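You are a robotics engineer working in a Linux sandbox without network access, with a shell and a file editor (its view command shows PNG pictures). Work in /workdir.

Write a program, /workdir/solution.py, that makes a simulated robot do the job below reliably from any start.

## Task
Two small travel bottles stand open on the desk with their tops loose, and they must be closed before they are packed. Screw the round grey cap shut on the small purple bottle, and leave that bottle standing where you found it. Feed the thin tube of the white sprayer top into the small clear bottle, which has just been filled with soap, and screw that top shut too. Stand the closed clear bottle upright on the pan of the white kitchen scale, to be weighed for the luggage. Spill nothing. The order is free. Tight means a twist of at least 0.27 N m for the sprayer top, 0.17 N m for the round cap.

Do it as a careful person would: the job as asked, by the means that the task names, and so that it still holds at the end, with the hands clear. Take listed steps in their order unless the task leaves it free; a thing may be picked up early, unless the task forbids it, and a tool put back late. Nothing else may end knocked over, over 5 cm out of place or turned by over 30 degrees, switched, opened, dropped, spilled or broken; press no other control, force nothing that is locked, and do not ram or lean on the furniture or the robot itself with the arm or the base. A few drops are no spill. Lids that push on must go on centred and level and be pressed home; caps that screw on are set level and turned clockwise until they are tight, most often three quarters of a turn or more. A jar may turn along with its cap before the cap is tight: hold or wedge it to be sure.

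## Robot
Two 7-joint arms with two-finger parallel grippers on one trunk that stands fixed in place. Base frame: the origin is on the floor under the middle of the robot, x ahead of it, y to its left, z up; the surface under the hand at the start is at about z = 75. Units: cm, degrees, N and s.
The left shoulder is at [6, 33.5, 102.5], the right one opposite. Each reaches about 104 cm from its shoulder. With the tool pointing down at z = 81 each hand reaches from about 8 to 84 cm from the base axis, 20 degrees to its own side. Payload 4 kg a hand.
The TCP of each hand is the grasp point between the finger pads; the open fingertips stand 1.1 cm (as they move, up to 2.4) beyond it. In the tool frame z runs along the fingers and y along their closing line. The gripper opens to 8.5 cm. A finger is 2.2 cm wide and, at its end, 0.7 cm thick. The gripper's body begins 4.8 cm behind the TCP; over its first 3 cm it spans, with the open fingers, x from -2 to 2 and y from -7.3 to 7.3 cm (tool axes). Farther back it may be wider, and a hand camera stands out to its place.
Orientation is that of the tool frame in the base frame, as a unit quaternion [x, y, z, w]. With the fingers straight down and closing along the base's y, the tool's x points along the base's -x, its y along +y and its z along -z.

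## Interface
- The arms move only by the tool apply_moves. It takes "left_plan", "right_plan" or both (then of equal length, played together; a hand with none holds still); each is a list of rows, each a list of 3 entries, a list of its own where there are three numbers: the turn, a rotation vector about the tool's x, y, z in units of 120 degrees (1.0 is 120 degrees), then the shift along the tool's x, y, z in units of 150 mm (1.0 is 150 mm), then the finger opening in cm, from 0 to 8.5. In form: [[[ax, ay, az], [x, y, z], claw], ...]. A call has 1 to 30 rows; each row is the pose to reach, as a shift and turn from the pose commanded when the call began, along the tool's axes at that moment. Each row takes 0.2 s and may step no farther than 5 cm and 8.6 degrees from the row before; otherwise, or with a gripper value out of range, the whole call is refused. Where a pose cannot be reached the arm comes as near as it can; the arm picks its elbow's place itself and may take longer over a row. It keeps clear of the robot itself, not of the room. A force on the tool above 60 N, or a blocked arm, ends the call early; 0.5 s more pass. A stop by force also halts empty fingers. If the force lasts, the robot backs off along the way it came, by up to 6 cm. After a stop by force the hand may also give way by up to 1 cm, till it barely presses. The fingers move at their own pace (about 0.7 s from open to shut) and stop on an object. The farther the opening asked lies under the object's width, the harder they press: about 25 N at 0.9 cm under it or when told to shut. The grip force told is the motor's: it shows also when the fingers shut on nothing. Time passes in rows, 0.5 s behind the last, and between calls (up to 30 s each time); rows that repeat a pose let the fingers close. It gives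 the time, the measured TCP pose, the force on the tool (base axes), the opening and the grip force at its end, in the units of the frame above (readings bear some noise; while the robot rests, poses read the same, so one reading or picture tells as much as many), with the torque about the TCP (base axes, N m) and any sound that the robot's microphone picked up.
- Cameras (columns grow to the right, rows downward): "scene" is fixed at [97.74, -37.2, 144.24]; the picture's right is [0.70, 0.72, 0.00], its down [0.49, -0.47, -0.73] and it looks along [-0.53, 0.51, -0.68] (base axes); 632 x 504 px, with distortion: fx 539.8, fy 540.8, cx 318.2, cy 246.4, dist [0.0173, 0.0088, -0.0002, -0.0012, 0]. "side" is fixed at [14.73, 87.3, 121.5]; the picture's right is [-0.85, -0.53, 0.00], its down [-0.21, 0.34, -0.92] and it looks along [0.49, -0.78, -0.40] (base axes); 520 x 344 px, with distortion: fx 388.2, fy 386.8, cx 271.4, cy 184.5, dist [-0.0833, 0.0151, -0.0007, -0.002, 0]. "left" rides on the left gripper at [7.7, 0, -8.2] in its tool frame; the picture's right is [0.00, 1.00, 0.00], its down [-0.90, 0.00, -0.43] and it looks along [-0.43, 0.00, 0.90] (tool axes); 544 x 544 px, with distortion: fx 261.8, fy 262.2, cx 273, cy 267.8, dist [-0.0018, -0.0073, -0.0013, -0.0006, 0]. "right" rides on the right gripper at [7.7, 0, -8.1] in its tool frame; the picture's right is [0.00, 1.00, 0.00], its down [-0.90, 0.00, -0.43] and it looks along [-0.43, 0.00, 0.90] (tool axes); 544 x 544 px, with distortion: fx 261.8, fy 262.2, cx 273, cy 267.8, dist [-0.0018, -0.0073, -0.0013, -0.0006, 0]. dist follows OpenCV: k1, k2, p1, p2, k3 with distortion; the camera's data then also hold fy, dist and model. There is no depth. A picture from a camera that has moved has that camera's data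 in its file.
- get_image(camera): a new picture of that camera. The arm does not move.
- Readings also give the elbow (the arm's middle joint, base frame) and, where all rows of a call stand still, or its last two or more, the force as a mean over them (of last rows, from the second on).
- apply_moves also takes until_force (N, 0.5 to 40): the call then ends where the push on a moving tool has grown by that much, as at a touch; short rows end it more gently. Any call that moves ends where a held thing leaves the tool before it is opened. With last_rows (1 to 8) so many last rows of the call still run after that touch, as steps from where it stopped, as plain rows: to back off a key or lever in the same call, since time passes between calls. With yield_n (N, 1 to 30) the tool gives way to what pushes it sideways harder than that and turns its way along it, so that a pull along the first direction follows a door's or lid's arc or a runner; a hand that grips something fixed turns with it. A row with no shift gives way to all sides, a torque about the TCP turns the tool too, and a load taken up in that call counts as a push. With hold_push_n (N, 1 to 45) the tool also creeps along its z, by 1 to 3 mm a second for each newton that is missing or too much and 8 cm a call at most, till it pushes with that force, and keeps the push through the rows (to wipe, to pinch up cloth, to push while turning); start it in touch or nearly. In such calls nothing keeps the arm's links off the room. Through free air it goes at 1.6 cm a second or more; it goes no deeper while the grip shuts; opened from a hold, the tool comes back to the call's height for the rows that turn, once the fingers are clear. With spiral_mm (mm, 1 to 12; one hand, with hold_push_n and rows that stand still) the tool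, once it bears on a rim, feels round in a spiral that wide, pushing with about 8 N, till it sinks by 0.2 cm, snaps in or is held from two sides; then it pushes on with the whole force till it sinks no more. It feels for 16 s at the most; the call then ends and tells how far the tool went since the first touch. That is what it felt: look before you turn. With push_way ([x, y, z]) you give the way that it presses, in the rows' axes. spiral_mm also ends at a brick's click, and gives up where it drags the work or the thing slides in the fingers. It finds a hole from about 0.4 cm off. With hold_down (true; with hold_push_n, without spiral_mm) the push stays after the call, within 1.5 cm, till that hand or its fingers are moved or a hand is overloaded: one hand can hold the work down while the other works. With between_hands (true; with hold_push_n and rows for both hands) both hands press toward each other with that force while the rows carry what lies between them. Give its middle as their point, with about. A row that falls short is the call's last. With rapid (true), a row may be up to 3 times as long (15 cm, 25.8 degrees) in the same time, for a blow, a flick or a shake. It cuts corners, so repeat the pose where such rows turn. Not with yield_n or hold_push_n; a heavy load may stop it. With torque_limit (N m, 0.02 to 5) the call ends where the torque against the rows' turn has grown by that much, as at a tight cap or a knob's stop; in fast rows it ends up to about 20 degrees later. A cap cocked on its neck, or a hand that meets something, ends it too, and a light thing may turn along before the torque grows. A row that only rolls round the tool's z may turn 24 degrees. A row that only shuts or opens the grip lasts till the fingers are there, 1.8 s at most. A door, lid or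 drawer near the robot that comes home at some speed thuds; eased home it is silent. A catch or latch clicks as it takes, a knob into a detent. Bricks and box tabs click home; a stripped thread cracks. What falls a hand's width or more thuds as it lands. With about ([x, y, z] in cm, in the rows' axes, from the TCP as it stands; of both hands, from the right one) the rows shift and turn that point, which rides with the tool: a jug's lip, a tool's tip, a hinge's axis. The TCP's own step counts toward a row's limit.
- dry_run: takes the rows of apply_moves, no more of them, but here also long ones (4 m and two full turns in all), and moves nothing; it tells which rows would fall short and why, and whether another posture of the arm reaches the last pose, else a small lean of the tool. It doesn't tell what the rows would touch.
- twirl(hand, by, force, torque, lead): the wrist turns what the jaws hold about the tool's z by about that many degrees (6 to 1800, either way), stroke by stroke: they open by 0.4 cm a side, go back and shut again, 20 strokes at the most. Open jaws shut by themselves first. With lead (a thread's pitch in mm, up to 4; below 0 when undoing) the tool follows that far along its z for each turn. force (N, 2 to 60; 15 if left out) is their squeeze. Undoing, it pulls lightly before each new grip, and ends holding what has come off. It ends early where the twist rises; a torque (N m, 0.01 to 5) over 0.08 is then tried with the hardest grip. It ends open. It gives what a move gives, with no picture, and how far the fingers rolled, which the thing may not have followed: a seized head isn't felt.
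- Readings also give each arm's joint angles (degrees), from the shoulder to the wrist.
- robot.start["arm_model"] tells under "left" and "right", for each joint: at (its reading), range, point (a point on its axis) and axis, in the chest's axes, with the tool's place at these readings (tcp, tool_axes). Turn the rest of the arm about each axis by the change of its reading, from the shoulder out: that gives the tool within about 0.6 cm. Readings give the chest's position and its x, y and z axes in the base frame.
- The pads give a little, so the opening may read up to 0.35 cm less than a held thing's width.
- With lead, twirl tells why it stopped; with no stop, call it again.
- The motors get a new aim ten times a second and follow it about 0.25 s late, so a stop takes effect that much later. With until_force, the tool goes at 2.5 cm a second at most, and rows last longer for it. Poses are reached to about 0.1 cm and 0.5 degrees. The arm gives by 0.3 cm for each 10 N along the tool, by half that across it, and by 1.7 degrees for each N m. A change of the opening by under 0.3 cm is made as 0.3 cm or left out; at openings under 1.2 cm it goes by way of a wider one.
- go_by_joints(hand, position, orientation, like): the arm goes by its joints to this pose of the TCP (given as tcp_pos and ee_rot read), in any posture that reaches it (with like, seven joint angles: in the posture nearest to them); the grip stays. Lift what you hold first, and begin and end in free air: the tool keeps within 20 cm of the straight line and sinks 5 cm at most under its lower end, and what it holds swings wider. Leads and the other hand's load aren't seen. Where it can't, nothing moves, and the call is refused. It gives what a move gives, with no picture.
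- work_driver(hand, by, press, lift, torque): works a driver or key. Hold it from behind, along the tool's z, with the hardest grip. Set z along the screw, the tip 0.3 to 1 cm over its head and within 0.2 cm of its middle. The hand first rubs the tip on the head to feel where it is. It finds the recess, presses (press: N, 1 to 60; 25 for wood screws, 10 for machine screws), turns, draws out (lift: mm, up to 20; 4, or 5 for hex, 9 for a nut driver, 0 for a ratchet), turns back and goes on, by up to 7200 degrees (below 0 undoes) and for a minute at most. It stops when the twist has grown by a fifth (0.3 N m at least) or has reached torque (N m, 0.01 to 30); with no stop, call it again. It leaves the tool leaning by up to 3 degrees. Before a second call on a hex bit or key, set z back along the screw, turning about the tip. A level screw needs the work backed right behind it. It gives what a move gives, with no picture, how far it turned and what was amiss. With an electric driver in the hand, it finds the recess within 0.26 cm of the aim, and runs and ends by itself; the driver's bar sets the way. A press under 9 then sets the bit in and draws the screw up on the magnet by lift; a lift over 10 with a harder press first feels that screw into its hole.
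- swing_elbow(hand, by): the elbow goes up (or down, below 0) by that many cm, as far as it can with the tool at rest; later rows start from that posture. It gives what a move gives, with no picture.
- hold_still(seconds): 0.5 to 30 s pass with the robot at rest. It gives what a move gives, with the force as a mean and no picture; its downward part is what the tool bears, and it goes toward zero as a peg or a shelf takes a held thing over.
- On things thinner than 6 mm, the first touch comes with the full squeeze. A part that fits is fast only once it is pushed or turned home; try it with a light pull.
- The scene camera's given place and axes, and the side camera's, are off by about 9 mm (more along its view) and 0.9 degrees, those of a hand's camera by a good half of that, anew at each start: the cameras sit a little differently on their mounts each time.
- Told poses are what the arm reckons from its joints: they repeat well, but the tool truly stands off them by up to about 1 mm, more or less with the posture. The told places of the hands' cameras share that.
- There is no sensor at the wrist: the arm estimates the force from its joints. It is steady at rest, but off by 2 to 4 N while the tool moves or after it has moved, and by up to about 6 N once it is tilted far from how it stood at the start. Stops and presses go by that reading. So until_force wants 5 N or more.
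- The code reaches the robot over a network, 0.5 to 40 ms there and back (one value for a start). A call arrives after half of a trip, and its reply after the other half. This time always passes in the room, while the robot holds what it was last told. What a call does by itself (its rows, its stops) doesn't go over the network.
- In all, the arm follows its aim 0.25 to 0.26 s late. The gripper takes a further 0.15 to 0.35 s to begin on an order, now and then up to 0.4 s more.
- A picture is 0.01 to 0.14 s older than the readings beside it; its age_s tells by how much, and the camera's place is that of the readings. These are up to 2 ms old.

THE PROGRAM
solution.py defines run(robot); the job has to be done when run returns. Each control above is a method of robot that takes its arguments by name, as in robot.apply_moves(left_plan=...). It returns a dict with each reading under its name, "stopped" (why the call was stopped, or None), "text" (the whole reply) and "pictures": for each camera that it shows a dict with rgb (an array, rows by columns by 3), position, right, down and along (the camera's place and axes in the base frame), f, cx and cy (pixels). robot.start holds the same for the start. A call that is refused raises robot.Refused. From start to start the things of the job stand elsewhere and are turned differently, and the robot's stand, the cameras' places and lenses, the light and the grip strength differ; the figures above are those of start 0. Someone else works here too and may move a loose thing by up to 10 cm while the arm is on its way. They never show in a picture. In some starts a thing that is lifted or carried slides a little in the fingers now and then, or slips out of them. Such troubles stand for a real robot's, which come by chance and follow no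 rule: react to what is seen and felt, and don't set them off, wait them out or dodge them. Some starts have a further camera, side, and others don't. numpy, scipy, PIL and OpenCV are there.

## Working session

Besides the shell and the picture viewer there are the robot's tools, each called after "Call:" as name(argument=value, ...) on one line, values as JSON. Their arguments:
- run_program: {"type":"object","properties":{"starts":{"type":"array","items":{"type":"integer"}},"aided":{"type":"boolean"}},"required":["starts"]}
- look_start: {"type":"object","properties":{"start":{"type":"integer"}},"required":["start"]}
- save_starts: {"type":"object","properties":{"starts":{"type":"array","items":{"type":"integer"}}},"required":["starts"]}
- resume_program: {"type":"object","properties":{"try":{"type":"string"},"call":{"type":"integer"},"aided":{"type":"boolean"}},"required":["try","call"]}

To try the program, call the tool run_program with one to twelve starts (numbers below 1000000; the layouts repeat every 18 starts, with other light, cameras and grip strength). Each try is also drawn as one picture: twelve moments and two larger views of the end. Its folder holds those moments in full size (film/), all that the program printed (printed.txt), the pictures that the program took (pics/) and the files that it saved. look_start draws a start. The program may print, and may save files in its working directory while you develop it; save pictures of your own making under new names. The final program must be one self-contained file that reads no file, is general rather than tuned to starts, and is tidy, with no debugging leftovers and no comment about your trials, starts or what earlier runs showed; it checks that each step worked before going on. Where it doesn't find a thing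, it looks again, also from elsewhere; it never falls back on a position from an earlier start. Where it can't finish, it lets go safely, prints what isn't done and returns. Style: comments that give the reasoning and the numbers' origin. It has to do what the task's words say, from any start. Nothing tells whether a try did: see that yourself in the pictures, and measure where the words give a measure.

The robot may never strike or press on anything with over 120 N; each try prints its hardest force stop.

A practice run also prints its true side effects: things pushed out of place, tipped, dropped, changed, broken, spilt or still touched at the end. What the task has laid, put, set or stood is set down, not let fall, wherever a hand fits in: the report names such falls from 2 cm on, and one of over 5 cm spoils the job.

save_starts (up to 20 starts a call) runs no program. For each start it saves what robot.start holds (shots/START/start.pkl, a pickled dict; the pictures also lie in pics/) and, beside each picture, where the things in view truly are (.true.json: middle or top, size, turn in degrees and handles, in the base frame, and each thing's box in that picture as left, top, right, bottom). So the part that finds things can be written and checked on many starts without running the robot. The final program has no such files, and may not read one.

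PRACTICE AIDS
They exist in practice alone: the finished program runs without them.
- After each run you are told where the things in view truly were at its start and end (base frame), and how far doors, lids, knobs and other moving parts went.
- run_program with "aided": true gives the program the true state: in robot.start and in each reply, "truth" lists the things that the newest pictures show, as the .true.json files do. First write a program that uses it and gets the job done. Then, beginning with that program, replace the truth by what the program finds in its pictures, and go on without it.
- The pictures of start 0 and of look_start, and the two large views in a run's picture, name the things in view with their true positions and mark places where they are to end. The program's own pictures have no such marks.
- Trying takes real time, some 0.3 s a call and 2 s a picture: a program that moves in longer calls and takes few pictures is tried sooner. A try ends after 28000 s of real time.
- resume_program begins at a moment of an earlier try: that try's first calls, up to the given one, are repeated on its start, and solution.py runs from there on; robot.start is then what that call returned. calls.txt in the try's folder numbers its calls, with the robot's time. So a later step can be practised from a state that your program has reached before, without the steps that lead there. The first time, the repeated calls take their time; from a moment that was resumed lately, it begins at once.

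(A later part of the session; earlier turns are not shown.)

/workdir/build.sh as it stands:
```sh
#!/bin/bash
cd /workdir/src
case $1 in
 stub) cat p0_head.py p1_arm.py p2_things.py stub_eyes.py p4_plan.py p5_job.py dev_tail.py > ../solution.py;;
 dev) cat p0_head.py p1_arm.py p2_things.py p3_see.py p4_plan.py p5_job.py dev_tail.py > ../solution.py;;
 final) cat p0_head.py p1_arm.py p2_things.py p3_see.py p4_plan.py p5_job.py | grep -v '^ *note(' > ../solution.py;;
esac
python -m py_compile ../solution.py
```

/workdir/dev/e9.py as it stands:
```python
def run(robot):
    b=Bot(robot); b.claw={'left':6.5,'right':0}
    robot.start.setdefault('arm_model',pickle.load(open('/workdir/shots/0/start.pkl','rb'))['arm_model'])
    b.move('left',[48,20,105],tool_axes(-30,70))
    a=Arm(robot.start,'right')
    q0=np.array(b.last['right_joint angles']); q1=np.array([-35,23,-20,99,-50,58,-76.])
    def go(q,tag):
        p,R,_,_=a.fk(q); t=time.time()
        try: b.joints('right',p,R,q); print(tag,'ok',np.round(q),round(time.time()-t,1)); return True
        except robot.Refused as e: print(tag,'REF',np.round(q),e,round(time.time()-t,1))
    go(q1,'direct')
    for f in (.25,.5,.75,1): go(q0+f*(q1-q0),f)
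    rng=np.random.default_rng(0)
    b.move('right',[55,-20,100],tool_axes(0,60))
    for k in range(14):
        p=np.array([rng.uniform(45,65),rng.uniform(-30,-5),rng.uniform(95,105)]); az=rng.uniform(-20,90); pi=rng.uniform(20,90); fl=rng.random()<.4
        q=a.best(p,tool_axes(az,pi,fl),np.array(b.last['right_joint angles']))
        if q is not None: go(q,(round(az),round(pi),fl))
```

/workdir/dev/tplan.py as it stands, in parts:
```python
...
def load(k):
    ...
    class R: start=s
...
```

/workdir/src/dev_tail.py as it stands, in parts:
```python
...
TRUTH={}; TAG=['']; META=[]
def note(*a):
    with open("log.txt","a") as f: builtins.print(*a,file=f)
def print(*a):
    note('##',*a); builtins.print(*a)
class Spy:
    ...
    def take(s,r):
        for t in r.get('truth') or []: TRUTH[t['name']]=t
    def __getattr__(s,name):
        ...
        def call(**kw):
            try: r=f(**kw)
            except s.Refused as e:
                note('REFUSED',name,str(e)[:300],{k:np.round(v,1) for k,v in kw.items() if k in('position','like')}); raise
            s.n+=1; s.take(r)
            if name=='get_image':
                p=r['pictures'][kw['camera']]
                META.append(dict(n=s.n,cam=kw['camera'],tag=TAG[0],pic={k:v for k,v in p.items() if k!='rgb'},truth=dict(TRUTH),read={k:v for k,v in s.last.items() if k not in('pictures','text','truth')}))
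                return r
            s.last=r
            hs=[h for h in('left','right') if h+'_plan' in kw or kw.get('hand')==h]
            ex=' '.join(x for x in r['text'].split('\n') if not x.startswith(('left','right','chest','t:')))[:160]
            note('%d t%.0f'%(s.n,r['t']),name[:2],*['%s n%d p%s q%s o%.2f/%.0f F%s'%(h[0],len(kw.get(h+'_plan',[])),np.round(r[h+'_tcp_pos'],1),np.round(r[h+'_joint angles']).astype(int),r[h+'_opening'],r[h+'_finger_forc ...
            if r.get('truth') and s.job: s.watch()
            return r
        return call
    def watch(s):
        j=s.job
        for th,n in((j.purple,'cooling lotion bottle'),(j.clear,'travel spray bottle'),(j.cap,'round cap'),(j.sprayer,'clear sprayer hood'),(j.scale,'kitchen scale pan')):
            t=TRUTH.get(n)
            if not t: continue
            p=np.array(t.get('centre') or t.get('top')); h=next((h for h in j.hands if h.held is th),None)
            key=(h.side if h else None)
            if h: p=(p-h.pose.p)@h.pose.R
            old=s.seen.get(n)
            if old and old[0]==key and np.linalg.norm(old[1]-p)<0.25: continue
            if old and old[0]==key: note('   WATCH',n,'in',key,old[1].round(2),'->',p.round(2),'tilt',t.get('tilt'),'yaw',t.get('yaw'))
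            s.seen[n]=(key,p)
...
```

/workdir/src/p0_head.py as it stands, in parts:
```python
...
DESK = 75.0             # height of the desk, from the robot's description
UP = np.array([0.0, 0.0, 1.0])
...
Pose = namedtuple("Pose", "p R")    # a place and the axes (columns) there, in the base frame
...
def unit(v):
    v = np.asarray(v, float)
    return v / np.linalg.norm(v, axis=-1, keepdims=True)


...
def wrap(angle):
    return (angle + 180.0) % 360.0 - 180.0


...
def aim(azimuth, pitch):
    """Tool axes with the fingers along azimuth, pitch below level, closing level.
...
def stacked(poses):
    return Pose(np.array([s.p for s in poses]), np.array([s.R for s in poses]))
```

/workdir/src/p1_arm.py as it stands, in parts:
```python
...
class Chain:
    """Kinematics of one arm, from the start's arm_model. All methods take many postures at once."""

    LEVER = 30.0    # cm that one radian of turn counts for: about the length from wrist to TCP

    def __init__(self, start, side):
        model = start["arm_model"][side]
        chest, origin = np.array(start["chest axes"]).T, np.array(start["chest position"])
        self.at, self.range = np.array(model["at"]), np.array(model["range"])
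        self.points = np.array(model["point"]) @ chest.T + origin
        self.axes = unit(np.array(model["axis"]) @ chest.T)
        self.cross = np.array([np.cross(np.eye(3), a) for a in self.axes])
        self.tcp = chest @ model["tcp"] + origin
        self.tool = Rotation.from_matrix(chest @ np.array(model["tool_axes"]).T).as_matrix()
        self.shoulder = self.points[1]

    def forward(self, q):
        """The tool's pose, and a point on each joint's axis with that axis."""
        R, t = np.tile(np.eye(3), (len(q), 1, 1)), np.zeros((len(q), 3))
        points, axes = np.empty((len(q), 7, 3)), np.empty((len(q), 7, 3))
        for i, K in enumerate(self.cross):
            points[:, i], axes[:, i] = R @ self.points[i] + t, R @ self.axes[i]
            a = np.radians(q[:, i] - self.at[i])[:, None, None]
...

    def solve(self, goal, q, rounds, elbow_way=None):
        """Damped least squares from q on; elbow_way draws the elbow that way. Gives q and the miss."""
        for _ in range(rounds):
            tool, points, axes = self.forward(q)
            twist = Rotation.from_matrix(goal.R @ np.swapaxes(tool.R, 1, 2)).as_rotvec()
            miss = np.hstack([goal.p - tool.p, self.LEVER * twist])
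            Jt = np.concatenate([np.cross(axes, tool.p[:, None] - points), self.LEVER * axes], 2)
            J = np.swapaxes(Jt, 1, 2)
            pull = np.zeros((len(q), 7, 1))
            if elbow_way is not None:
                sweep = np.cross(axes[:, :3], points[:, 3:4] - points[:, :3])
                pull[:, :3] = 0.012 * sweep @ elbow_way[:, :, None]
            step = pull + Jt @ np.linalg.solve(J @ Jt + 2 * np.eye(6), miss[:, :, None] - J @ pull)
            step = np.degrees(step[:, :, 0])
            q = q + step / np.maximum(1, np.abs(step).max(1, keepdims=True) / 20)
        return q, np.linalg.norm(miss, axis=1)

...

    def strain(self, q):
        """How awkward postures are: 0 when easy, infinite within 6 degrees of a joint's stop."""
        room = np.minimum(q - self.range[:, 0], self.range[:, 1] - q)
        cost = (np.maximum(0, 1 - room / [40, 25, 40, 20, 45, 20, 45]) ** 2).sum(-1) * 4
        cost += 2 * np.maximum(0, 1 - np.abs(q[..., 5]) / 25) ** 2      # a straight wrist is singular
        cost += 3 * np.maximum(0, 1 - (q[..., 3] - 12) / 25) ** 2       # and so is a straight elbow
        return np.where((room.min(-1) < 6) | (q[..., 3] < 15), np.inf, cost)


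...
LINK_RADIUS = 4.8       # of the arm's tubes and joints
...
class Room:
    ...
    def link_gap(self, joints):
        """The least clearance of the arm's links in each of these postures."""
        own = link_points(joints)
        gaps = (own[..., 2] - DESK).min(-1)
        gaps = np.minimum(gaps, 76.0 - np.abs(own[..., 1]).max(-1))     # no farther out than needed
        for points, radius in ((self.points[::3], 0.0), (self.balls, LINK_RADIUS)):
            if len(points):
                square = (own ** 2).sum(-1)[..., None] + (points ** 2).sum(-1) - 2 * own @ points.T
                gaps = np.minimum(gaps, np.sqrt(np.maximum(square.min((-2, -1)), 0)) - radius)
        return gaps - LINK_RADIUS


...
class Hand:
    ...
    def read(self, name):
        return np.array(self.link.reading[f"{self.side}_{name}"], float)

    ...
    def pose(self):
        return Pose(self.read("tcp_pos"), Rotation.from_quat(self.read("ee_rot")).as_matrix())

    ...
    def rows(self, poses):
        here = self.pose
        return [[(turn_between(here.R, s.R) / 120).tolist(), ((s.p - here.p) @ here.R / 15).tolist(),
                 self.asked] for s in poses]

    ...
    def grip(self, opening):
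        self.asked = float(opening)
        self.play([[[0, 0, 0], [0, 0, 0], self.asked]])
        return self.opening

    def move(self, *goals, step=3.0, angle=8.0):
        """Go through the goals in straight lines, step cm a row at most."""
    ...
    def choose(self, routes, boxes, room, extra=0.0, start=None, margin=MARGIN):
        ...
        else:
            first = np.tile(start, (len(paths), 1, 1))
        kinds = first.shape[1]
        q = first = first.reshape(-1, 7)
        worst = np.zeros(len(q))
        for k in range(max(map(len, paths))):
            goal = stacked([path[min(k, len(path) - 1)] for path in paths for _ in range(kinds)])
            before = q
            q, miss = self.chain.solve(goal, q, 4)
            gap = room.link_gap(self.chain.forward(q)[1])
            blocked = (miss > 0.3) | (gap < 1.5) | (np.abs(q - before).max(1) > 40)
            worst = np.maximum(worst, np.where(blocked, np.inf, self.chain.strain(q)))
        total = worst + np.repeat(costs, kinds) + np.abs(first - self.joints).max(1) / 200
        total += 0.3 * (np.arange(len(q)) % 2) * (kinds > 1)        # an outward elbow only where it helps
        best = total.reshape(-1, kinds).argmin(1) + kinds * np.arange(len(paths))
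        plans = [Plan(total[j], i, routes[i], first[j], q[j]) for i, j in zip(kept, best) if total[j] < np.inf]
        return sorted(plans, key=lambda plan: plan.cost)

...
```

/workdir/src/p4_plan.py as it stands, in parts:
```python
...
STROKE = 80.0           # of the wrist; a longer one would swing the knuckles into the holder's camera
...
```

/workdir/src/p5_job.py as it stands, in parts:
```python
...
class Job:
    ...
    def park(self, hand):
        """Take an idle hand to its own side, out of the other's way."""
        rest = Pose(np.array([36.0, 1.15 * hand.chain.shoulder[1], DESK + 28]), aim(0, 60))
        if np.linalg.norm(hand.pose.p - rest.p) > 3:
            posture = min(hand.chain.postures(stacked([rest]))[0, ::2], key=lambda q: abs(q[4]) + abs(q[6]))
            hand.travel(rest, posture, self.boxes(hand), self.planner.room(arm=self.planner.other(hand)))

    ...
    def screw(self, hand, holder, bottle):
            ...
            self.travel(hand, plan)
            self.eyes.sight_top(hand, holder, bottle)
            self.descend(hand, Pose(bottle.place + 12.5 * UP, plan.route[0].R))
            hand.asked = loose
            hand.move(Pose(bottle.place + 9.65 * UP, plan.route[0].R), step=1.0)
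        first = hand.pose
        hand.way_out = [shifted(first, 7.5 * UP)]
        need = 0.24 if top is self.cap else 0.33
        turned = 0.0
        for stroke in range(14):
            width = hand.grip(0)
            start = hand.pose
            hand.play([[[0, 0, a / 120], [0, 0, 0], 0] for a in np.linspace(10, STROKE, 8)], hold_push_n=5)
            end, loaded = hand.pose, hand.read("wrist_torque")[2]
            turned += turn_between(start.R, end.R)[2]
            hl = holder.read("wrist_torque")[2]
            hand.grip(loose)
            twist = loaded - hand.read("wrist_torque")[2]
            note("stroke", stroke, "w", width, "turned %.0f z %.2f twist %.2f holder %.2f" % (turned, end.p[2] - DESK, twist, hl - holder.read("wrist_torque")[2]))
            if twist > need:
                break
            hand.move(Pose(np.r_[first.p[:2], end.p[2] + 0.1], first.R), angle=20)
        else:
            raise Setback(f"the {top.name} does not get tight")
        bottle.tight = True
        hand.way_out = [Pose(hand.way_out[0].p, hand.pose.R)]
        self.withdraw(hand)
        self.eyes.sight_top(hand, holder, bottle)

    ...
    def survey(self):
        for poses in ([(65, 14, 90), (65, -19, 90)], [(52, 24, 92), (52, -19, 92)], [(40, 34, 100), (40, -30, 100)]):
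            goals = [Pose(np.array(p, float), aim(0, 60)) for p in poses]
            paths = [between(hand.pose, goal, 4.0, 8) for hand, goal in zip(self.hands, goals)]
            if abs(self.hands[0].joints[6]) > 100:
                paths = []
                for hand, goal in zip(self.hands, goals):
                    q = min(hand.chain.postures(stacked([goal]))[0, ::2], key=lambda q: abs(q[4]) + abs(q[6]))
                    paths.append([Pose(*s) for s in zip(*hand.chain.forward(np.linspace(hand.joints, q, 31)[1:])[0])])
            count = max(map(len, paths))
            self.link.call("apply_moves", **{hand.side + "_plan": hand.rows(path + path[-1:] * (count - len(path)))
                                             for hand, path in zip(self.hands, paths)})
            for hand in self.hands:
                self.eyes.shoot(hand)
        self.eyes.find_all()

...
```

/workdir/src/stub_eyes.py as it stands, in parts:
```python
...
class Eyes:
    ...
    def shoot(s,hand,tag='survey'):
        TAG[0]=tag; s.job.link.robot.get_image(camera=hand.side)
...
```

```bash
cd /workdir; grep -vE '^[0-9]+ t' runs/014_start0/log.txt | cut -c1-200; echo; grep -vE '^[0-9]+ t' runs/014_start2/log.txt | cut -c1-200; tail -22 runs/014_start2/log.txt | cut -c1-170 | grep -E '^[0-9]+ t'
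```

```text
   WATCH round cap in left [ -0.15   0.06 -10.75] -> [ 12.98  -1.59 -17.63] tilt 32 yaw -61.0
   WATCH round cap in left [ 12.98  -1.59 -17.63] -> [ 11.98 -35.09   6.83] tilt 0 yaw -10.0
cap in hand [-0.02  0.    3.75] true [0.06 0.05 3.62] [ 0.  0. -1.]
   WATCH round cap in left [ 11.98 -35.09   6.83] -> [-0.03  0.15  5.67] tilt 0 yaw -10.0
cap in hand [-0.02  0.    3.75] true [0.07 0.03 3.68] [ 0. -0. -1.]
   WATCH round cap in left [-0.03  0.15  5.67] -> [0.07 0.03 3.83] tilt 0 yaw -10.0
   WATCH round cap in left [0.07 0.03 3.83] -> [ 0.02 -0.07  3.48] tilt 0 yaw -10.0
cap short 0.17984481865791224
stroke 0 w 3.14 turned 80 z 10.23 twist 0.02 holder 0.04
stroke 1 w 3.07 turned 160 z 10.05 twist 0.09 holder -0.01
stroke 2 w 3.07 turned 241 z 9.92 twist 0.19 holder -0.28
   WATCH round cap in None [61.6 26.1 83.2] -> [61.7 26.1 82.9] tilt 1 yaw 29.0
stroke 3 w 3.04 turned 321 z 9.71 twist 0.08 holder -0.15
stroke 4 w 3.04 turned 400 z 9.40 twist 0.23 holder -0.26
stroke 5 w 3.07 turned 480 z 9.27 twist 0.34 holder -0.44
   WATCH travel spray bottle in right [0.86 0.04 0.35] -> [-12.35 -11.86 -13.85] tilt 0 yaw -140.0
   WATCH travel spray bottle in right [-12.35 -11.86 -13.85] -> [-0.73 -0.12  1.86] tilt 0 yaw -140.0
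   WATCH clear sprayer hood in right [  4.98  -0.12 -11.13] -> [  9.98  16.63 -14.56] tilt 114 yaw -42.0
   WATCH clear sprayer hood in right [  9.98  16.63 -14.56] -> [ 5.69  4.69 -8.77] tilt 101 yaw -10.0
   WATCH clear sprayer hood in right [ 5.69  4.69 -8.77] -> [-24.78   7.4   -0.82] tilt 48 yaw 117.0
   WATCH clear sprayer hood in right [-24.78   7.4   -0.82] -> [-13.08   6.92   2.05] tilt 1 yaw 102.0
   WATCH clear sprayer hood in right [-13.08   6.92   2.05] -> [ 0.9  -0.05  2.79] tilt 1 yaw 102.0
sprayer in hand [-0.35 -0.    1.75] true [-0.39  0.    1.7 ] [0.78 0.01 0.63]
   WATCH clear sprayer hood in right [ 0.9  -0.05  2.79] -> [-0.85 -0.15  1.24] tilt 1 yaw 102.0
sprayer in hand [-0.35 -0.    1.75] true [-0.41 -0.05  1.68] [0.77 0.01 0.63]
   WATCH clear sprayer hood in right [-0.85 -0.15  1.24] -> [ 1.16 -0.01  2.84] tilt 1 yaw 102.0
sprayer in hand [-0.35 -0.    1.75] true [-0.33 -0.03  1.72] [0.78 0.01 0.63]
   WATCH clear sprayer hood in right [ 1.16 -0.01  2.84] -> [-0.04 -0.12  2.09] tilt 1 yaw 102.0
sprayer in hand [-0.35 -0.    1.75] true [-0.36 -0.02  1.76] [0.77 0.01 0.63]
   WATCH clear sprayer hood in right [-0.04 -0.12  2.09] -> [-1.46  0.05  0.8 ] tilt 1 yaw 102.0
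   WATCH clear sprayer hood in right [-1.46  0.05  0.8 ] -> [-0.85 -0.16  1.19] tilt 1 yaw 102.0
sprayer short -0.02346004240460786
   WATCH clear sprayer hood in right [-0.85 -0.16  1.19] -> [-1.75 -0.04  0.76] tilt 0 yaw 101.0
stroke 0 w 2.4 turned 80 z 9.60 twist 0.01 holder -0.02
stroke 1 w 2.4 turned 160 z 9.38 twist 0.01 holder 0.03
stroke 2 w 2.4 turned 240 z 9.14 twist 0.18 holder 0.03
   WATCH clear sprayer hood in None [52.1 -3.9 84.8] -> [52.  -4.  84.5] tilt 0 yaw 141.0
stroke 3 w 2.43 turned 320 z 8.95 twist -0.28 holder -0.01
stroke 4 w 2.43 turned 400 z 9.01 twist 0.05 holder -0.01
stroke 5 w 2.43 turned 480 z 9.00 twist -0.10 holder -0.10
stroke 6 w 2.43 turned 560 z 9.05 twist 0.22 holder -0.45
stroke 7 w 2.43 turned 639 z 9.16 twist 0.52 holder -0.55
   WATCH travel spray bottle in left [ 0.7  -0.09  0.8 ] -> [ 3.36 -0.03 -0.28] tilt 0 yaw -143.0
   WATCH clear sprayer hood in None [52.  -4.  84.5] -> [52.1 -3.9 87.2] tilt 0 yaw -81.0
   WATCH travel spray bottle in left [ 3.36 -0.03 -0.28] -> [-14.93 -19.9  -37.66] tilt 0 yaw -99.0
   WATCH clear sprayer hood in None [52.1 -3.9 87.2] -> [56.4 41.9 87. ] tilt 0 yaw -36.0
   WATCH travel spray bottle in left [-14.93 -19.9  -37.66] -> [ 1.08 -6.47  1.5 ] tilt 1 yaw -93.0
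   WATCH clear sprayer hood in None [56.4 41.9 87. ] -> [59.8 47.4 87.2] tilt 1 yaw -30.0
   WATCH travel spray bottle in left [ 1.08 -6.47  1.5 ] -> [-0.28  0.13  1.18] tilt 0 yaw -93.0
   WATCH clear sprayer hood in None [59.8 47.4 87.2] -> [59.8 47.2 86.1] tilt 0 yaw -31.0
END real 355 cpu 21

   WATCH round cap in left [ -0.17   0.06 -10.84] -> [ -8.64 -11.15   1.83] tilt 0 yaw -50.0
cap in hand [-0.04 -0.    3.66] true [-0.01 -0.14  3.66] [ 0.  0. -1.]
   WATCH round cap in left [ -8.64 -11.15   1.83] -> [-0.08 -0.06  5.81] tilt 0 yaw -50.0
cap in hand [-0.04 -0.    3.66] true [ 0.01 -0.17  3.61] [ 0.  0. -1.]
   WATCH round cap in left [-0.08 -0.06  5.81] -> [ 0.15 -0.18  3.76] tilt 0 yaw -50.0
   WATCH round cap in left [ 0.15 -0.18  3.76] -> [-0.12  0.05  3.4 ] tilt 0 yaw -50.0
cap short 0.2899775581708042
stroke 0 w 3.12 turned 80 z 10.25 twist 0.04 holder -0.28
stroke 1 w 3.04 turned 160 z 10.39 twist -0.10 holder 0.20
stroke 2 w 3.08 turned 240 z 10.17 twist 0.01 holder -0.12
   WATCH round cap in None [43.4  3.9 83.2] -> [43.4  3.9 82.9] tilt 0 yaw -10.0
stroke 3 w 3.08 turned 320 z 10.19 twist -0.02 holder -0.12
   WATCH cooling lotion bottle in right [0.62 0.   0.77] -> [ 0.79 -0.11  0.95] tilt 0 yaw -133.0
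stroke 4 w 3.04 turned 399 z 9.99 twist 0.27 holder -0.51
   WATCH travel spray bottle in right [0.75 0.06 0.3 ] -> [-15.95   2.17 -18.33] tilt 0 yaw -171.0
   WATCH travel spray bottle in right [-15.95   2.17 -18.33] -> [-0.91 -0.02  1.78] tilt 0 yaw -171.0
REFUSED go_by_joints it found no way there; nothing moved {'position': array([ 45.3,   1.9, 114.1]), 'like': array([-58.5, -52.4, -92.3, 106.2,  30.5,  34. , -87. ])}
REFUSED go_by_joints it found no way there; nothing moved {'position': array([ 43.6,   2.8, 113.3]), 'like': array([-58.1, -63.2, -89.5, 106.7,  25.4,  36.5, -75.7])}
REFUSED go_by_joints it found no way there; nothing moved {'position': array([ 39.5, -16.6, 107.5]), 'like': array([-53.9, -65.5, -97.2, 103. ,  30. ,  17.4, -87.9])}
REFUSED go_by_joints it found no way there; nothing moved {'position': array([ 46.1,   5.4, 113. ]), 'like': array([-65.1, -65.7, -94.3, 104.5,  33.1,  41.5, -87.2])}
REFUSED go_by_joints it found no way there; nothing moved {'position': array([ 40.7,  -2.3, 111.5]), 'like': array([-51.5, -65.4, -90.6, 110.9,  30.5,  28.5, -93.9])}
REFUSED go_by_joints it found no way there; nothing moved {'position': array([ 44.5,   1.5, 109.8]), 'like': array([-61.1, -61.7, -96.4, 105. ,  28.3,  38. , -84.3])}
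## Setback: no free way for the left arm
REFUSED go_by_joints it found no way there; nothing moved {'position': array([ 45.3,   2.1, 114. ]), 'like': array([-58.6, -52.7, -91.9, 106.3,  29.6,  33.8, -86. ])}
REFUSED go_by_joints it found no way there; nothing moved {'position': array([ 43.6,   2.8, 113.3]), 'like': array([-58. , -63.2, -89.3, 106.8,  25.3,  36.3, -75.6])}
REFUSED go_by_joints it found no way there; nothing moved {'position': array([ 39.5, -16.6, 107.5]), 'like': array([-53.8, -65.6, -97. , 103.1,  29.9,  17.2, -87.8])}
REFUSED go_by_joints it found no way there; nothing moved {'position': array([ 46.1,   5.5, 113. ]), 'like': array([-65. , -65.7, -94.1, 104.7,  33. ,  41.3, -87.1])}
REFUSED go_by_joints it found no way there; nothing moved {'position': array([ 40.6,  -2.2, 111.6]), 'like': array([-51.4, -65.5, -90.4, 111. ,  30.4,  28.3, -93.7])}
REFUSED go_by_joints it found no way there; nothing moved {'position': array([ 44.5,   1.6, 109.9]), 'like': array([-61. , -61.8, -96.2, 105.2,  28.2,  37.8, -84.2])}
## Setback: no free way for the left arm
REFUSED go_by_joints it found no way there; nothing moved {'position': array([ 45.3,   2.1, 114. ]), 'like': array([-58.6, -52.7, -91.9, 106.3,  29.6,  33.8, -86. ])}
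REFUSED go_by_joints it found no way there; nothing moved {'position': array([ 43.6,   2.8, 113.3]), 'like': array([-58. , -63.2, -89.3, 106.8,  25.3,  36.3, -75.6])}
REFUSED go_by_joints it found no way there; nothing moved {'position': array([ 39.5, -16.6, 107.5]), 'like': array([-53.8, -65.6, -97. , 103.1,  29.9,  17.2, -87.8])}
REFUSED go_by_joints it found no way there; nothing moved {'position': array([ 46.1,   5.5, 113. ]), 'like': array([-65. , -65.7, -94.1, 104.7,  33. ,  41.3, -87.1])}
REFUSED go_by_joints it found no way there; nothing moved {'position': array([ 40.6,  -2.2, 111.6]), 'like': array([-51.4, -65.5, -90.4, 111. ,  30.4,  28.3, -93.7])}
REFUSED go_by_joints it found no way there; nothing moved {'position': array([ 44.5,   1.6, 109.9]), 'like': array([-61. , -61.8, -96.2, 105.2,  28.2,  37.8, -84.2])}
## Setback: no free way for the left arm
REFUSED go_by_joints it found no way there; nothing moved {'position': array([ 45.3,   2.1, 114. ]), 'like': array([-58.6, -52.7, -91.9, 106.3,  29.6,  33.8, -86. ])}
REFUSED go_by_joints it found no way there; nothing moved {'position': array([ 43.6,   2.8, 113.3]), 'like': array([-58. , -63.2, -89.3, 106.8,  25.3,  36.3, -75.6])}
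REFUSED go_by_joints it found no way there; nothing moved {'position': array([ 39.5, -16.6, 107.5]), 'like': array([-53.8, -65.6, -97. , 103.1,  29.9,  17.2, -87.8])}
REFUSED go_by_joints it found no way there; nothing moved {'position': array([ 46.1,   5.5, 113. ]), 'like': array([-65. , -65.7, -94.1, 104.7,  33. ,  41.3, -87.1])}
REFUSED go_by_joints it found no way there; nothing moved {'position': array([ 40.6,  -2.2, 111.6]), 'like': array([-51.4, -65.5, -90.4, 111. ,  30.4,  28.3, -93.7])}
REFUSED go_by_joints it found no way there; nothing moved {'position': array([ 44.5,   1.6, 109.9]), 'like': array([-61. , -61.8, -96.2, 105.2,  28.2,  37.8, -84.2])}
## Setback: no free way for the left arm
REFUSED go_by_joints it found no way there; nothing moved {'position': array([ 45.3,   2.1, 114. ]), 'like': array([-58.6, -52.7, -91.9, 106.3,  29.6,  33.8, -86. ])}
REFUSED go_by_joints it found no way there; nothing moved {'position': array([ 43.6,   2.8, 113.3]), 'like': array([-58. , -63.2, -89.3, 106.8,  25.3,  36.3, -75.6])}
REFUSED go_by_joints it found no way there; nothing moved {'position': array([ 39.5, -16.6, 107.5]), 'like': array([-53.8, -65.6, -97. , 103.1,  29.9,  17.2, -87.8])}
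REFUSED go_by_joints it found no way there; nothing moved {'position': array([ 46.1,   5.5, 113. ]), 'like': array([-65. , -65.7, -94.1, 104.7,  33. ,  41.3, -87.1])}
REFUSED go_by_joints it found no way there; nothing moved {'position': array([ 40.6,  -2.2, 111.6]), 'like': array([-51.4, -65.5, -90.4, 111. ,  30.4,  28.3, -93.7])}
REFUSED go_by_joints it found no way there; nothing moved {'position': array([ 44.5,   1.6, 109.9]), 'like': array([-61. , -61.8, -96.2, 105.2,  28.2,  37.8, -84.2])}
## Setback: no free way for the left arm
## Not done: the clear bottle is not closed
## Not done: the clear bottle is not on the scale: the bottle is not closed
END real 182 cpu 22
90 t140 ap l n1 p[ 42.2  19.3 122.4] q[-41 -42 -57 115  16  35 -49] o6.68/0 F[-1  0 -1]  
92 t143 ap l n1 p[ 42.2  19.3 122.4] q[-41 -42 -57 115  16  35 -49] o6.68/0 F[-1  0  0]  
94 t146 go l n0 p[ 40.   33.1 115.7] q[-23 -30 -23 124   5  36 -14] o6.68/0 F[ 1 -1 -2]  
95 t149 go l n0 p[ 36.   38.5 103. ] q[ -5 -19  11 132  -7  38  21] o6.68/0 F[0 0 0]  
```

View /workdir/runs/014_start0/film.png

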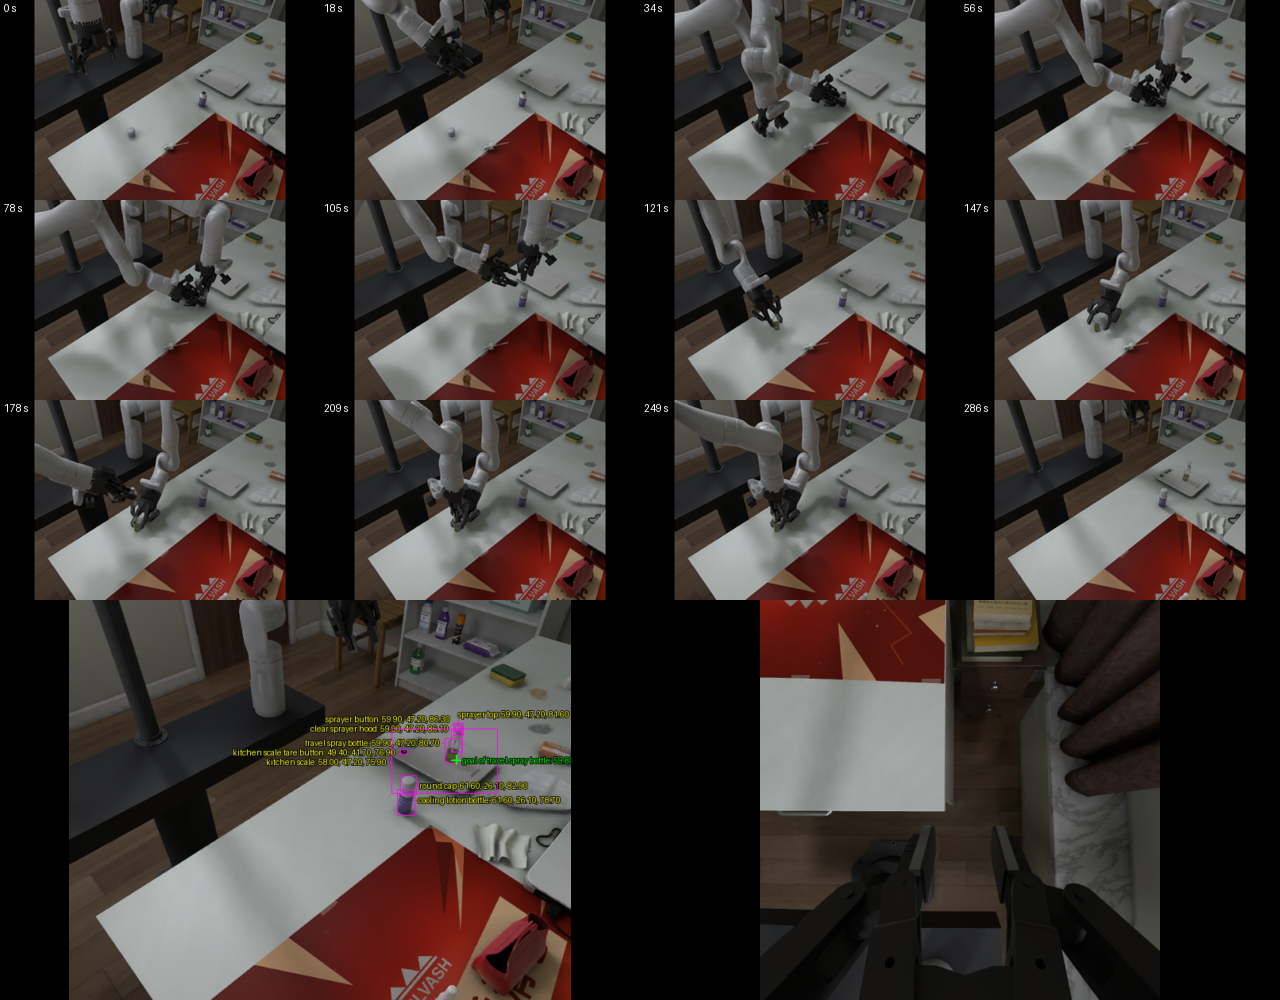

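```bash
cd /workdir/src && grep twirl ../runs/010_start0/log.txt ../runs/006_start0/log.txt | cut -c1-420; python - <<'E'
s=open('p1_arm.py').read()
a=s.index('    def solve('); b=s.index('    def strain(')
s=s[:a]+'''    def solve(self, goal, q, rounds=4):
        """Damped least squares from q on, much as the robot follows rows. Gives q and the miss."""
        for _ in range(rounds):
            tool, points, axes = self.forward(q)
            twist = Rotation.from_matrix(goal.R @ np.swapaxes(tool.R, 1, 2)).as_rotvec()
            miss = np.hstack([goal.p - tool.p, self.LEVER * twist])
            Jt = np.concatenate([np.cross(axes, tool.p[:, None] - points), self.LEVER * axes], 2)
            step = Jt @ np.linalg.solve(np.swapaxes(Jt, 1, 2) @ Jt + 2 * np.eye(6), miss[:, :, None])
            step = np.degrees(step[:, :, 0])
            q = q + step / np.maximum(1, np.abs(step).max(1, keepdims=True) / 20)
        return q, np.linalg.norm(miss, axis=1)

    def postures(self, goal):
        """For each goal, the postures with the elbow at each of SWIVELS and the wrist bent either way.

        Shoulder and wrist are ball joints to within about a centimetre, which solve then makes good.
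        """
        upper, fore, reach = self.lengths
        line = goal.p - reach * goal.R[:, :, 2] - self.shoulder
        span = np.clip(np.linalg.norm(line, axis=1, keepdims=True), upper - fore + 1, upper + fore - 0.1)
        at_shoulder = np.arccos((upper ** 2 + span ** 2 - fore ** 2) / (2 * upper * span))
        bend = np.degrees(np.arccos((span ** 2 - upper ** 2 - fore ** 2) / (2 * upper * fore)))
        line, found = unit(line), []
        for swivel in self.SWIVELS:
            hinge = Rotation.from_rotvec(-np.sign(self.shoulder[1]) * swivel * line, degrees=True).apply(
                unit(np.cross(UP, line)))
            along = Rotation.from_rotvec(-at_shoulder * hinge).apply(line)
            arm = Rotation.from_matrix(np.stack([np.cross(hinge, along), hinge, along], 2))
            first = arm.as_euler("ZYZ", degrees=True) * [1, 1, -1]
            first = np.where(np.abs(first[:, 2:]) > 100, first * [1, -1, 1] + [180, 0, 180], first)
            wrist = (arm * Rotation.from_euler("y", bend, degrees=True)).inv() * Rotation.from_matrix(goal.R)
            last = (wrist * self.flange.inv()).as_euler("ZYZ", degrees=True) * [-1, 1, -1]
            found += [np.hstack([first, bend, twin]) for twin in (last, last * [1, -1, 1] + [180, 0, 180])]
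        q = wrap(np.stack(found, 1))
        goal = Pose(np.repeat(goal.p, len(found), 0), np.repeat(goal.R, len(found), 0))
        return self.solve(goal, q.reshape(-1, 7))[0].reshape(q.shape)

'''+s[b:]
s=s.replace('''    LEVER = 30.0    # cm that one radian of turn counts for: about the length from wrist to TCP
''','''    LEVER = 30.0            # cm that one radian of turn counts for: about the length of the hand
    SWIVELS = (0, 20, 40)   # of the elbow, from straight up outward
''')
s=s.replace('''        self.shoulder = self.points[1]
''','''        self.shoulder = self.points[1]
        self.lengths = np.linalg.norm(np.diff([*self.points[1::2], self.tcp], axis=0), axis=1)
        # With all joints at 0 the arm stands straight up; they turn about z, y, -z, y, -z, y, -z.
        joints = Rotation.identity()
        for axis, angle in zip("zyzyzyz", self.at * [1, 1, -1, 1, -1, 1, -1]):
            joints = joints * Rotation.from_euler(axis, angle, degrees=True)
        self.flange = joints.inv() * Rotation.from_matrix(self.tool)
''')
s=s.replace("self.chain.solve(goal, q, 4)","self.chain.solve(goal, q)")
s=s.replace("total += 0.3 * (np.arange(len(q)) % 2) * (kinds > 1)        # an outward elbow only where it helps","total += 0.25 * (np.arange(len(q)) % kinds // 2)        # an outward elbow only where it helps")
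s=s.replace('''        for points, radius in ((self.points[::3], 0.0), (self.balls, LINK_RADIUS)):
''','''        gaps = np.minimum(gaps, np.linalg.norm(own[..., :2], axis=-1).min(-1) - 8)     # the robot's mast
        for points, radius in ((self.points[::3], 0.0), (self.balls, LINK_RADIUS)):
''')
open('p1_arm.py','w').write(s)
s=open('p5_job.py').read()
s=s.replace("np.array([36.0, 1.15 * hand.chain.shoulder[1], DESK + 28]), aim(0, 60))","np.array([44.0, 1.4 * hand.chain.shoulder[1], DESK + 22]), aim(0, 70))")
s=s.replace("[0, ::2], key","[0, :2], key")
s=s.replace("[(40, 34, 100), (40, -30, 100)]","[(44, 38, 97), (44, -30, 97)]")
s=s.replace('''            width = hand.grip(0)
            start = hand.pose
''','''            def wr(h):
                F, T = h.read("wrist_force"), h.read("wrist_torque")
                return np.r_[F, T[2] + np.cross((h.pose.p - bottle.place) / 100, F)[2]]
            w0 = wr(hand), wr(holder)
            width = hand.grip(0 if top is self.sprayer else 2.75)
            w1 = wr(hand), wr(holder); ff = hand.read("finger_force"), holder.read("finger_force")
            start = hand.pose
''')
s=s.replace("[0, 0, 0], 0] for a in np.linspace(10, STROKE, 8)], hold_push_n=5)","[0, 0, 0], hand.asked] for a in np.linspace(10, STROKE, 8)], hold_push_n=5); w2 = wr(hand), wr(holder)")
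a=s.index('            note("stroke"'); b=s.index('            hand.move(Pose(np.r_[first.p[:2]')
s=s[:a]+'''            w3 = wr(hand), wr(holder)
            self.eyes.shoot(holder, "stroke"); A, B = (TRUTH[n] for n in (("round cap", "cooling lotion bottle") if top is self.cap else ("sprayer top", "travel spray bottle")))
            note("stroke %d ff %.0f %.0f turned %.0f z %.2f rel %.0f bot %.0f topz %.1f | top %.2f %.2f %.2f | hold %.2f %.2f %.2f | Fh" % (stroke, *ff, turned, end.p[2] - DESK, wrap(A["yaw"] - B["yaw"]), B["yaw"], A["centre"][2], *[w[0][3] - w3[0][3] for w in (w0, w1, w2)], *[w[1][3] - w3[1][3] for w in (w0, w1, w2)]), (w1[1] - w3[1])[:3].round(0), (w2[1] - w3[1])[:3].round(0))
            high = high + 1 if w3[1][3] - w2[1][3] > 0.25 else 0
            if high >= 2:
                break
'''+s[b:]
s=s.replace("        turned = 0.0\n","        turned, high = 0.0, 0\n")
open('p5_job.py','w').write(s)
s=open('dev_tail.py').read()
s=s.replace("            if r.get('truth') and s.job: s.watch()\n","")
s=s.replace("                return r\n            s.last=r","                if r.get('truth') and s.job: s.watch({t['name'] for t in r['truth']})\n                return r\n            s.last=r")
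s=s.replace("def watch(s):","def watch(s,names):").replace("if not t: continue","if not t or n not in names: continue")
s=s.replace("s.n+=1; s.take(r)\n            if name=='get_image':\n","s.n+=1\n            if name=='get_image':\n                s.take(r)\n")
s=s.replace("note('REFUSED',name,str(e)[:300],{k:np.round(v,1) for k,v in kw.items() if k in('position','like')})","note('REFUSED',str(e)[:60],*[np.round(v) for k,v in kw.items() if k in('position','like')])")
s=s.replace("<0.25: continue","<0.35: continue")
open('dev_tail.py','w').write(s)
E
cd ..; python - <<'E'
import pickle,numpy as np,time
exec(open('src/p0_head.py').read()+open('src/p1_arm.py').read())
s=pickle.load(open('shots/0/start.pkl','rb'))
for h in ('right','left'):
  c=Chain(s,h); print(c.lengths)
  g=stacked([Pose(np.array([58,-18,79.]),aim(40,20)),Pose(np.array([44,np.sign(c.shoulder[1])*47,97.]),aim(0,70))])
  q=c.postures(g); print(np.round(q).astype(int).tolist())
  tool,j,_=c.forward(q.reshape(-1,7)); print(np.abs(tool.p-np.repeat(g.p,6,0)).max(), np.round(j[::2,3]).tolist())
E
./build.sh stub; python dev/tplan.py 0 2 3 9 > /tmp/a.txt & python dev/tplan.py 11 12 14 15 > /tmp/b.txt; wait; cat /tmp/a.txt /tmp/b.txt
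```

```text
../runs/010_start0/log.txt:twirl yaw -60 z 83.94 Fz -1.4 Tz -0.08 g 0.0/3.58| hold Tz -0.04 Fz 3.7| cap [58.1, -18.0, 79.8] -63.0 0 bot -168.0 fingers rolled: 40.0 strokes: 1
[42.08103859 31.43871242 30.95002746]
[[[-7, 66, 0, 130, -136, 81, -169], [-7, 66, 0, 130, 44, -81, 11], [-23, 69, -19, 129, -137, 67, -154], [-23, 69, -19, 129, 43, -67, 26], [-36, 76, -37, 129, -143, 54, -136], [-36, 76, -37, 129, 38, -54, 44]], [[-27, 7, 0, 118, -15, 38, 38], [-27, 7, 0, 118, 165, -38, -142], [-83, 19, -70, 117, 19, 38, 4], [-83, 19, -70, 117, -161, -38, -176], [-88, 32, -88, 117, 43, 47, -19], [-88, 32, -88, 117, -137, -47, 161]]]
1.2482466900110012e-06 [[44.0, -38.0, 120.0], [42.0, -49.0, 118.0], [38.0, -58.0, 113.0], [10.0, -36.0, 144.0], [7.0, -46.0, 142.0], [6.0, -55.0, 138.0]]
[42.07632353 31.44035209 30.95000808]
[[[-64, 67, -3, 86, -72, 70, 149], [-64, 67, -3, 86, 108, -70, -31], [-51, 68, 20, 86, -88, 88, 152], [-51, 69, 20, 86, 92, -88, -28], [-40, 75, 42, 86, -104, 106, 151], [-40, 75, 42, 86, 76, -106, -29]], [[-7, 6, 22, 120, -20, 37, 44], [-8, 6, 22, 120, -200, -38, 224], [93, -13, 114, 120, 7, 36, 18], [93, -13, 114, 120, 187, -36, 198], [32, 13, 72, 120, -37, 45, 61], [32, 13, 72, 120, 143, -45, -119]]]
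83.49180045206404 [[22.0, 68.0, 119.0], [30.0, 64.0, 118.0], [37.0, 60.0, 113.0], [10.0, 34.0, 144.0], [8.0, 42.0, 144.0], [15.0, 28.0, 143.0]]
0 purple 4.1 right az10 p22 0.7s | clear None 3 2.5s [56.  0.] right az0 p40 0.3s 7.9 left az-60 p22 | scale 3.7 h2.8 0.7s
2 purple 4.5 right az-20 p22 0.9s | clear None 0 1.1s 0.0s None
3 purple None 0.2s | clear None 0 0.5s 0.0s None
9 purple 4.2 left az0 p22 0.6s | clear None 3 2.2s [60. -4.] right az45 p40 1.0s 7.2 left az-20 p22 | scale 3.8 h2.8 0.6s
11 purple None 0.2s | clear None 3 1.4s [ 60. -12.] left az-15 p30 0.9s 7.8 left az-40 p22 | scale 2.5 h2.8 0.6s
12 purple None 0.7s | clear None 1 3.3s [56.  4.] right az0 p40 1.0s 10.7 left az-10 p22 | scale 5.0 h2.8 0.4s
14 purple None 0.2s | clear None 2 2.9s [ 56. -12.] right az30 p30 2.4s 14.5 left az-40 p22 | scale 2.7 h2.8 0.5s
15 purple None 0.1s | clear None 3 2.1s [60. -8.] right az0 p40 0.3s 7.1 left az-50 p22 | scale 3.0 h2.8 1.0s
```

```bash
cd /workdir; python - <<'E'
import pickle,numpy as np,time
s=pickle.load(open('shots/2/start.pkl','rb'))
for h in ('left','right'):
  m=s['arm_model'][h]; print(m['at']); print(m['point']); print(m['axis'])
E
```

```text
[12.26, 18.89, -24.07, 74.51, 7.54, 88.0, 144.47]
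[[6.0, 33.0, -12.84], [6.11, 33.53, 0.0], [12.91, 32.7, 19.9], [19.2, 30.74, 39.89], [35.81, 18.15, 39.31], [44.43, 12.0, 38.97], [44.45, 11.95, 22.22]]
[[0.0, 0.0, -1.0], [0.2124, 0.9772, 0.0], [0.3164, -0.0688, 0.9461], [0.571, 0.8102, -0.1321], [0.8145, -0.5793, -0.0321], [0.5795, 0.8149, -0.0009], [0.0017, -0.0023, -1.0]]
[-36.41, 19.38, -74.95, 86.58, 18.71, 88.27, 141.75]
[[6.0, -33.0, -12.84], [5.68, -33.43, 0.0], [10.92, -38.09, 19.85], [16.17, -41.76, 39.9], [32.16, -28.38, 39.48], [40.47, -21.81, 39.17], [40.46, -21.79, 22.42]]
[[0.0, 0.0, 1.0], [0.5936, 0.8048, 0.0], [-0.2671, 0.197, -0.9433], [-0.579, 0.7497, 0.3205], [-0.7849, -0.6189, 0.0297], [-0.6192, 0.7852, -0.0002], [-0.0004, -0.0002, 1.0]]
```

```bash
cd /workdir/src && python - <<'E'
s=open('p1_arm.py').read()
s=s.replace('''        # With all joints at 0 the arm stands straight up; they turn about z, y, -z, y, -z, y, -z.
''','''        # With all joints at 0 the arm stands straight up, and they turn about z and y by turns.
        # The two arms are mirror images, so their z joints count opposite ways.
        s = np.sign(self.axes[0, 2])
        self.sense = np.array([s, 1, -s, 1, -s, 1, -s])
''')
s=s.replace("self.at * [1, 1, -1, 1, -1, 1, -1])","self.at * self.sense)")
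s=s.replace('''degrees=True) * [1, 1, -1]''','''degrees=True)''').replace('''degrees=True) * [-1, 1, -1]''','''degrees=True)''')
s=s.replace("q = wrap(np.stack(found, 1))","q = wrap(np.stack(found, 1) * self.sense)")
s=s.replace("return self.solve(goal, q.reshape(-1, 7))[0].reshape(q.shape)","return wrap(self.solve(goal, q.reshape(-1, 7))[0]).reshape(q.shape)")
s=s.replace("        cost += 2 * np.maximum(0, 1 - np.abs(q[..., 5]) / 25) ** 2      # a straight wrist is singular\n","        cost += 2 * np.maximum(0, 1 - np.abs(q[..., 5]) / 25) ** 2      # a straight wrist is singular,\n        cost += 2 * np.maximum(0, 1 - q[..., 1] / 20) ** 2              # an upright upper arm too,\n")
open('p1_arm.py','w').write(s)
E
cd ..; ./build.sh stub; python dev/tplan.py 0 1 2 3 4 5 6 7 8 > /tmp/a.txt & python dev/tplan.py 9 10 11 12 13 14 15 16 17 > /tmp/b.txt; wait; cat /tmp/a.txt /tmp/b.txt
```

```text
0 purple 3.7 right az0 p22 0.8s | clear None 3 13.4s [52. -8.] right az0 p40 0.3s 6.7 left az40 p22 | scale 3.5 h2.8 4.1s
1 purple 3.7 right az-20 p22 0.8s | clear None 3 7.2s [56.  0.] right az-15 p40 0.3s 7.0 left az0 p22 | scale 3.0 h2.8 2.7s
2 purple 3.5 left az50 p22 1.5s | clear None 3 6.6s [52. -8.] right az0 p40 0.2s 7.0 left az30 p22 | scale 4.5 h2.8 2.2s
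3 purple 3.5 left az40 p22 1.6s | clear None 3 1.4s [ 56. -16.] left az15 p40 2.0s 6.9 left az30 p22 | scale [] 0.6s
4 purple 4.1 left az-50 p22 1.6s | clear None 3 3.0s [ 48. -20.] left az-15 p40 2.1s 7.7 left az-30 p22 | scale 3.0 h2.8 1.1s
5 purple 3.3 left az-80 p22 1.7s | clear None 3 2.1s [ 56. -16.] right az30 p40 0.4s 8.1 left az-50 p22 | scale 3.2 h2.8 0.4s
6 purple 4.0 right az-30 p22 0.9s | clear None 3 6.2s [56. -8.] right az0 p40 0.2s 6.6 left az40 p22 | scale 2.5 h2.8 2.0s
7 purple 3.6 left az50 p22 1.9s | clear None 3 9.1s [56.  0.] right az0 p40 0.3s 7.2 left az0 p22 | scale [] 3.4s
8 purple 3.7 left az60 p22 1.9s | clear None 3 6.4s [60.  0.] right az15 p40 0.6s 7.1 left az10 p22 | scale 4.5 h2.8 2.8s
9 purple 3.8 right az-20 p22 2.0s | clear None 3 5.7s [56. -8.] left az0 p30 1.7s 6.6 left az40 p22 | scale 2.6 h2.8 2.0s
10 purple 3.5 left az-20 p22 0.7s | clear None 3 4.5s [ 52. -12.] left az0 p40 0.3s 6.9 left az30 p22 | scale 2.6 h2.8 1.8s
11 purple 3.2 left az-10 p22 0.7s | clear None 3 3.8s [ 56. -12.] left az15 p40 0.3s 7.4 left az30 p22 | scale 2.5 h2.8 1.5s
12 purple 3.5 left az30 p22 1.5s | clear None 3 9.7s [48.  0.] left az15 p40 1.4s 7.8 left az30 p22 | scale 3.4 h2.8 3.1s
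13 purple 5.2 right az50 p22 0.8s | clear None 3 7.8s [56.  0.] right az0 p40 0.3s 7.0 left az0 p22 | scale 4.1 h2.8 2.8s
14 purple 4.6 left az-70 p22 0.7s | clear None 3 5.6s [56. -8.] left az-60 p40 1.9s 12.6 left az-20 p22 | scale 2.9 h2.8 1.0s
15 purple 5.7 right az10 p20 0.6s | clear None 3 5.6s [56. -8.] right az-15 p40 0.3s 6.6 left az40 p22 | scale 3.1 h2.8 1.8s
16 purple 4.1 right az40 p22 1.7s | clear None 3 9.2s [56.  0.] left az0 p40 0.3s 7.2 left az0 p22 | scale 3.3 h2.8 2.2s
17 purple 3.9 left az50 p22 1.7s | clear None 3 8.0s [56.  0.] right az0 p40 1.0s 7.2 left az0 p22 | scale 3.3 h2.8 2.3s
```

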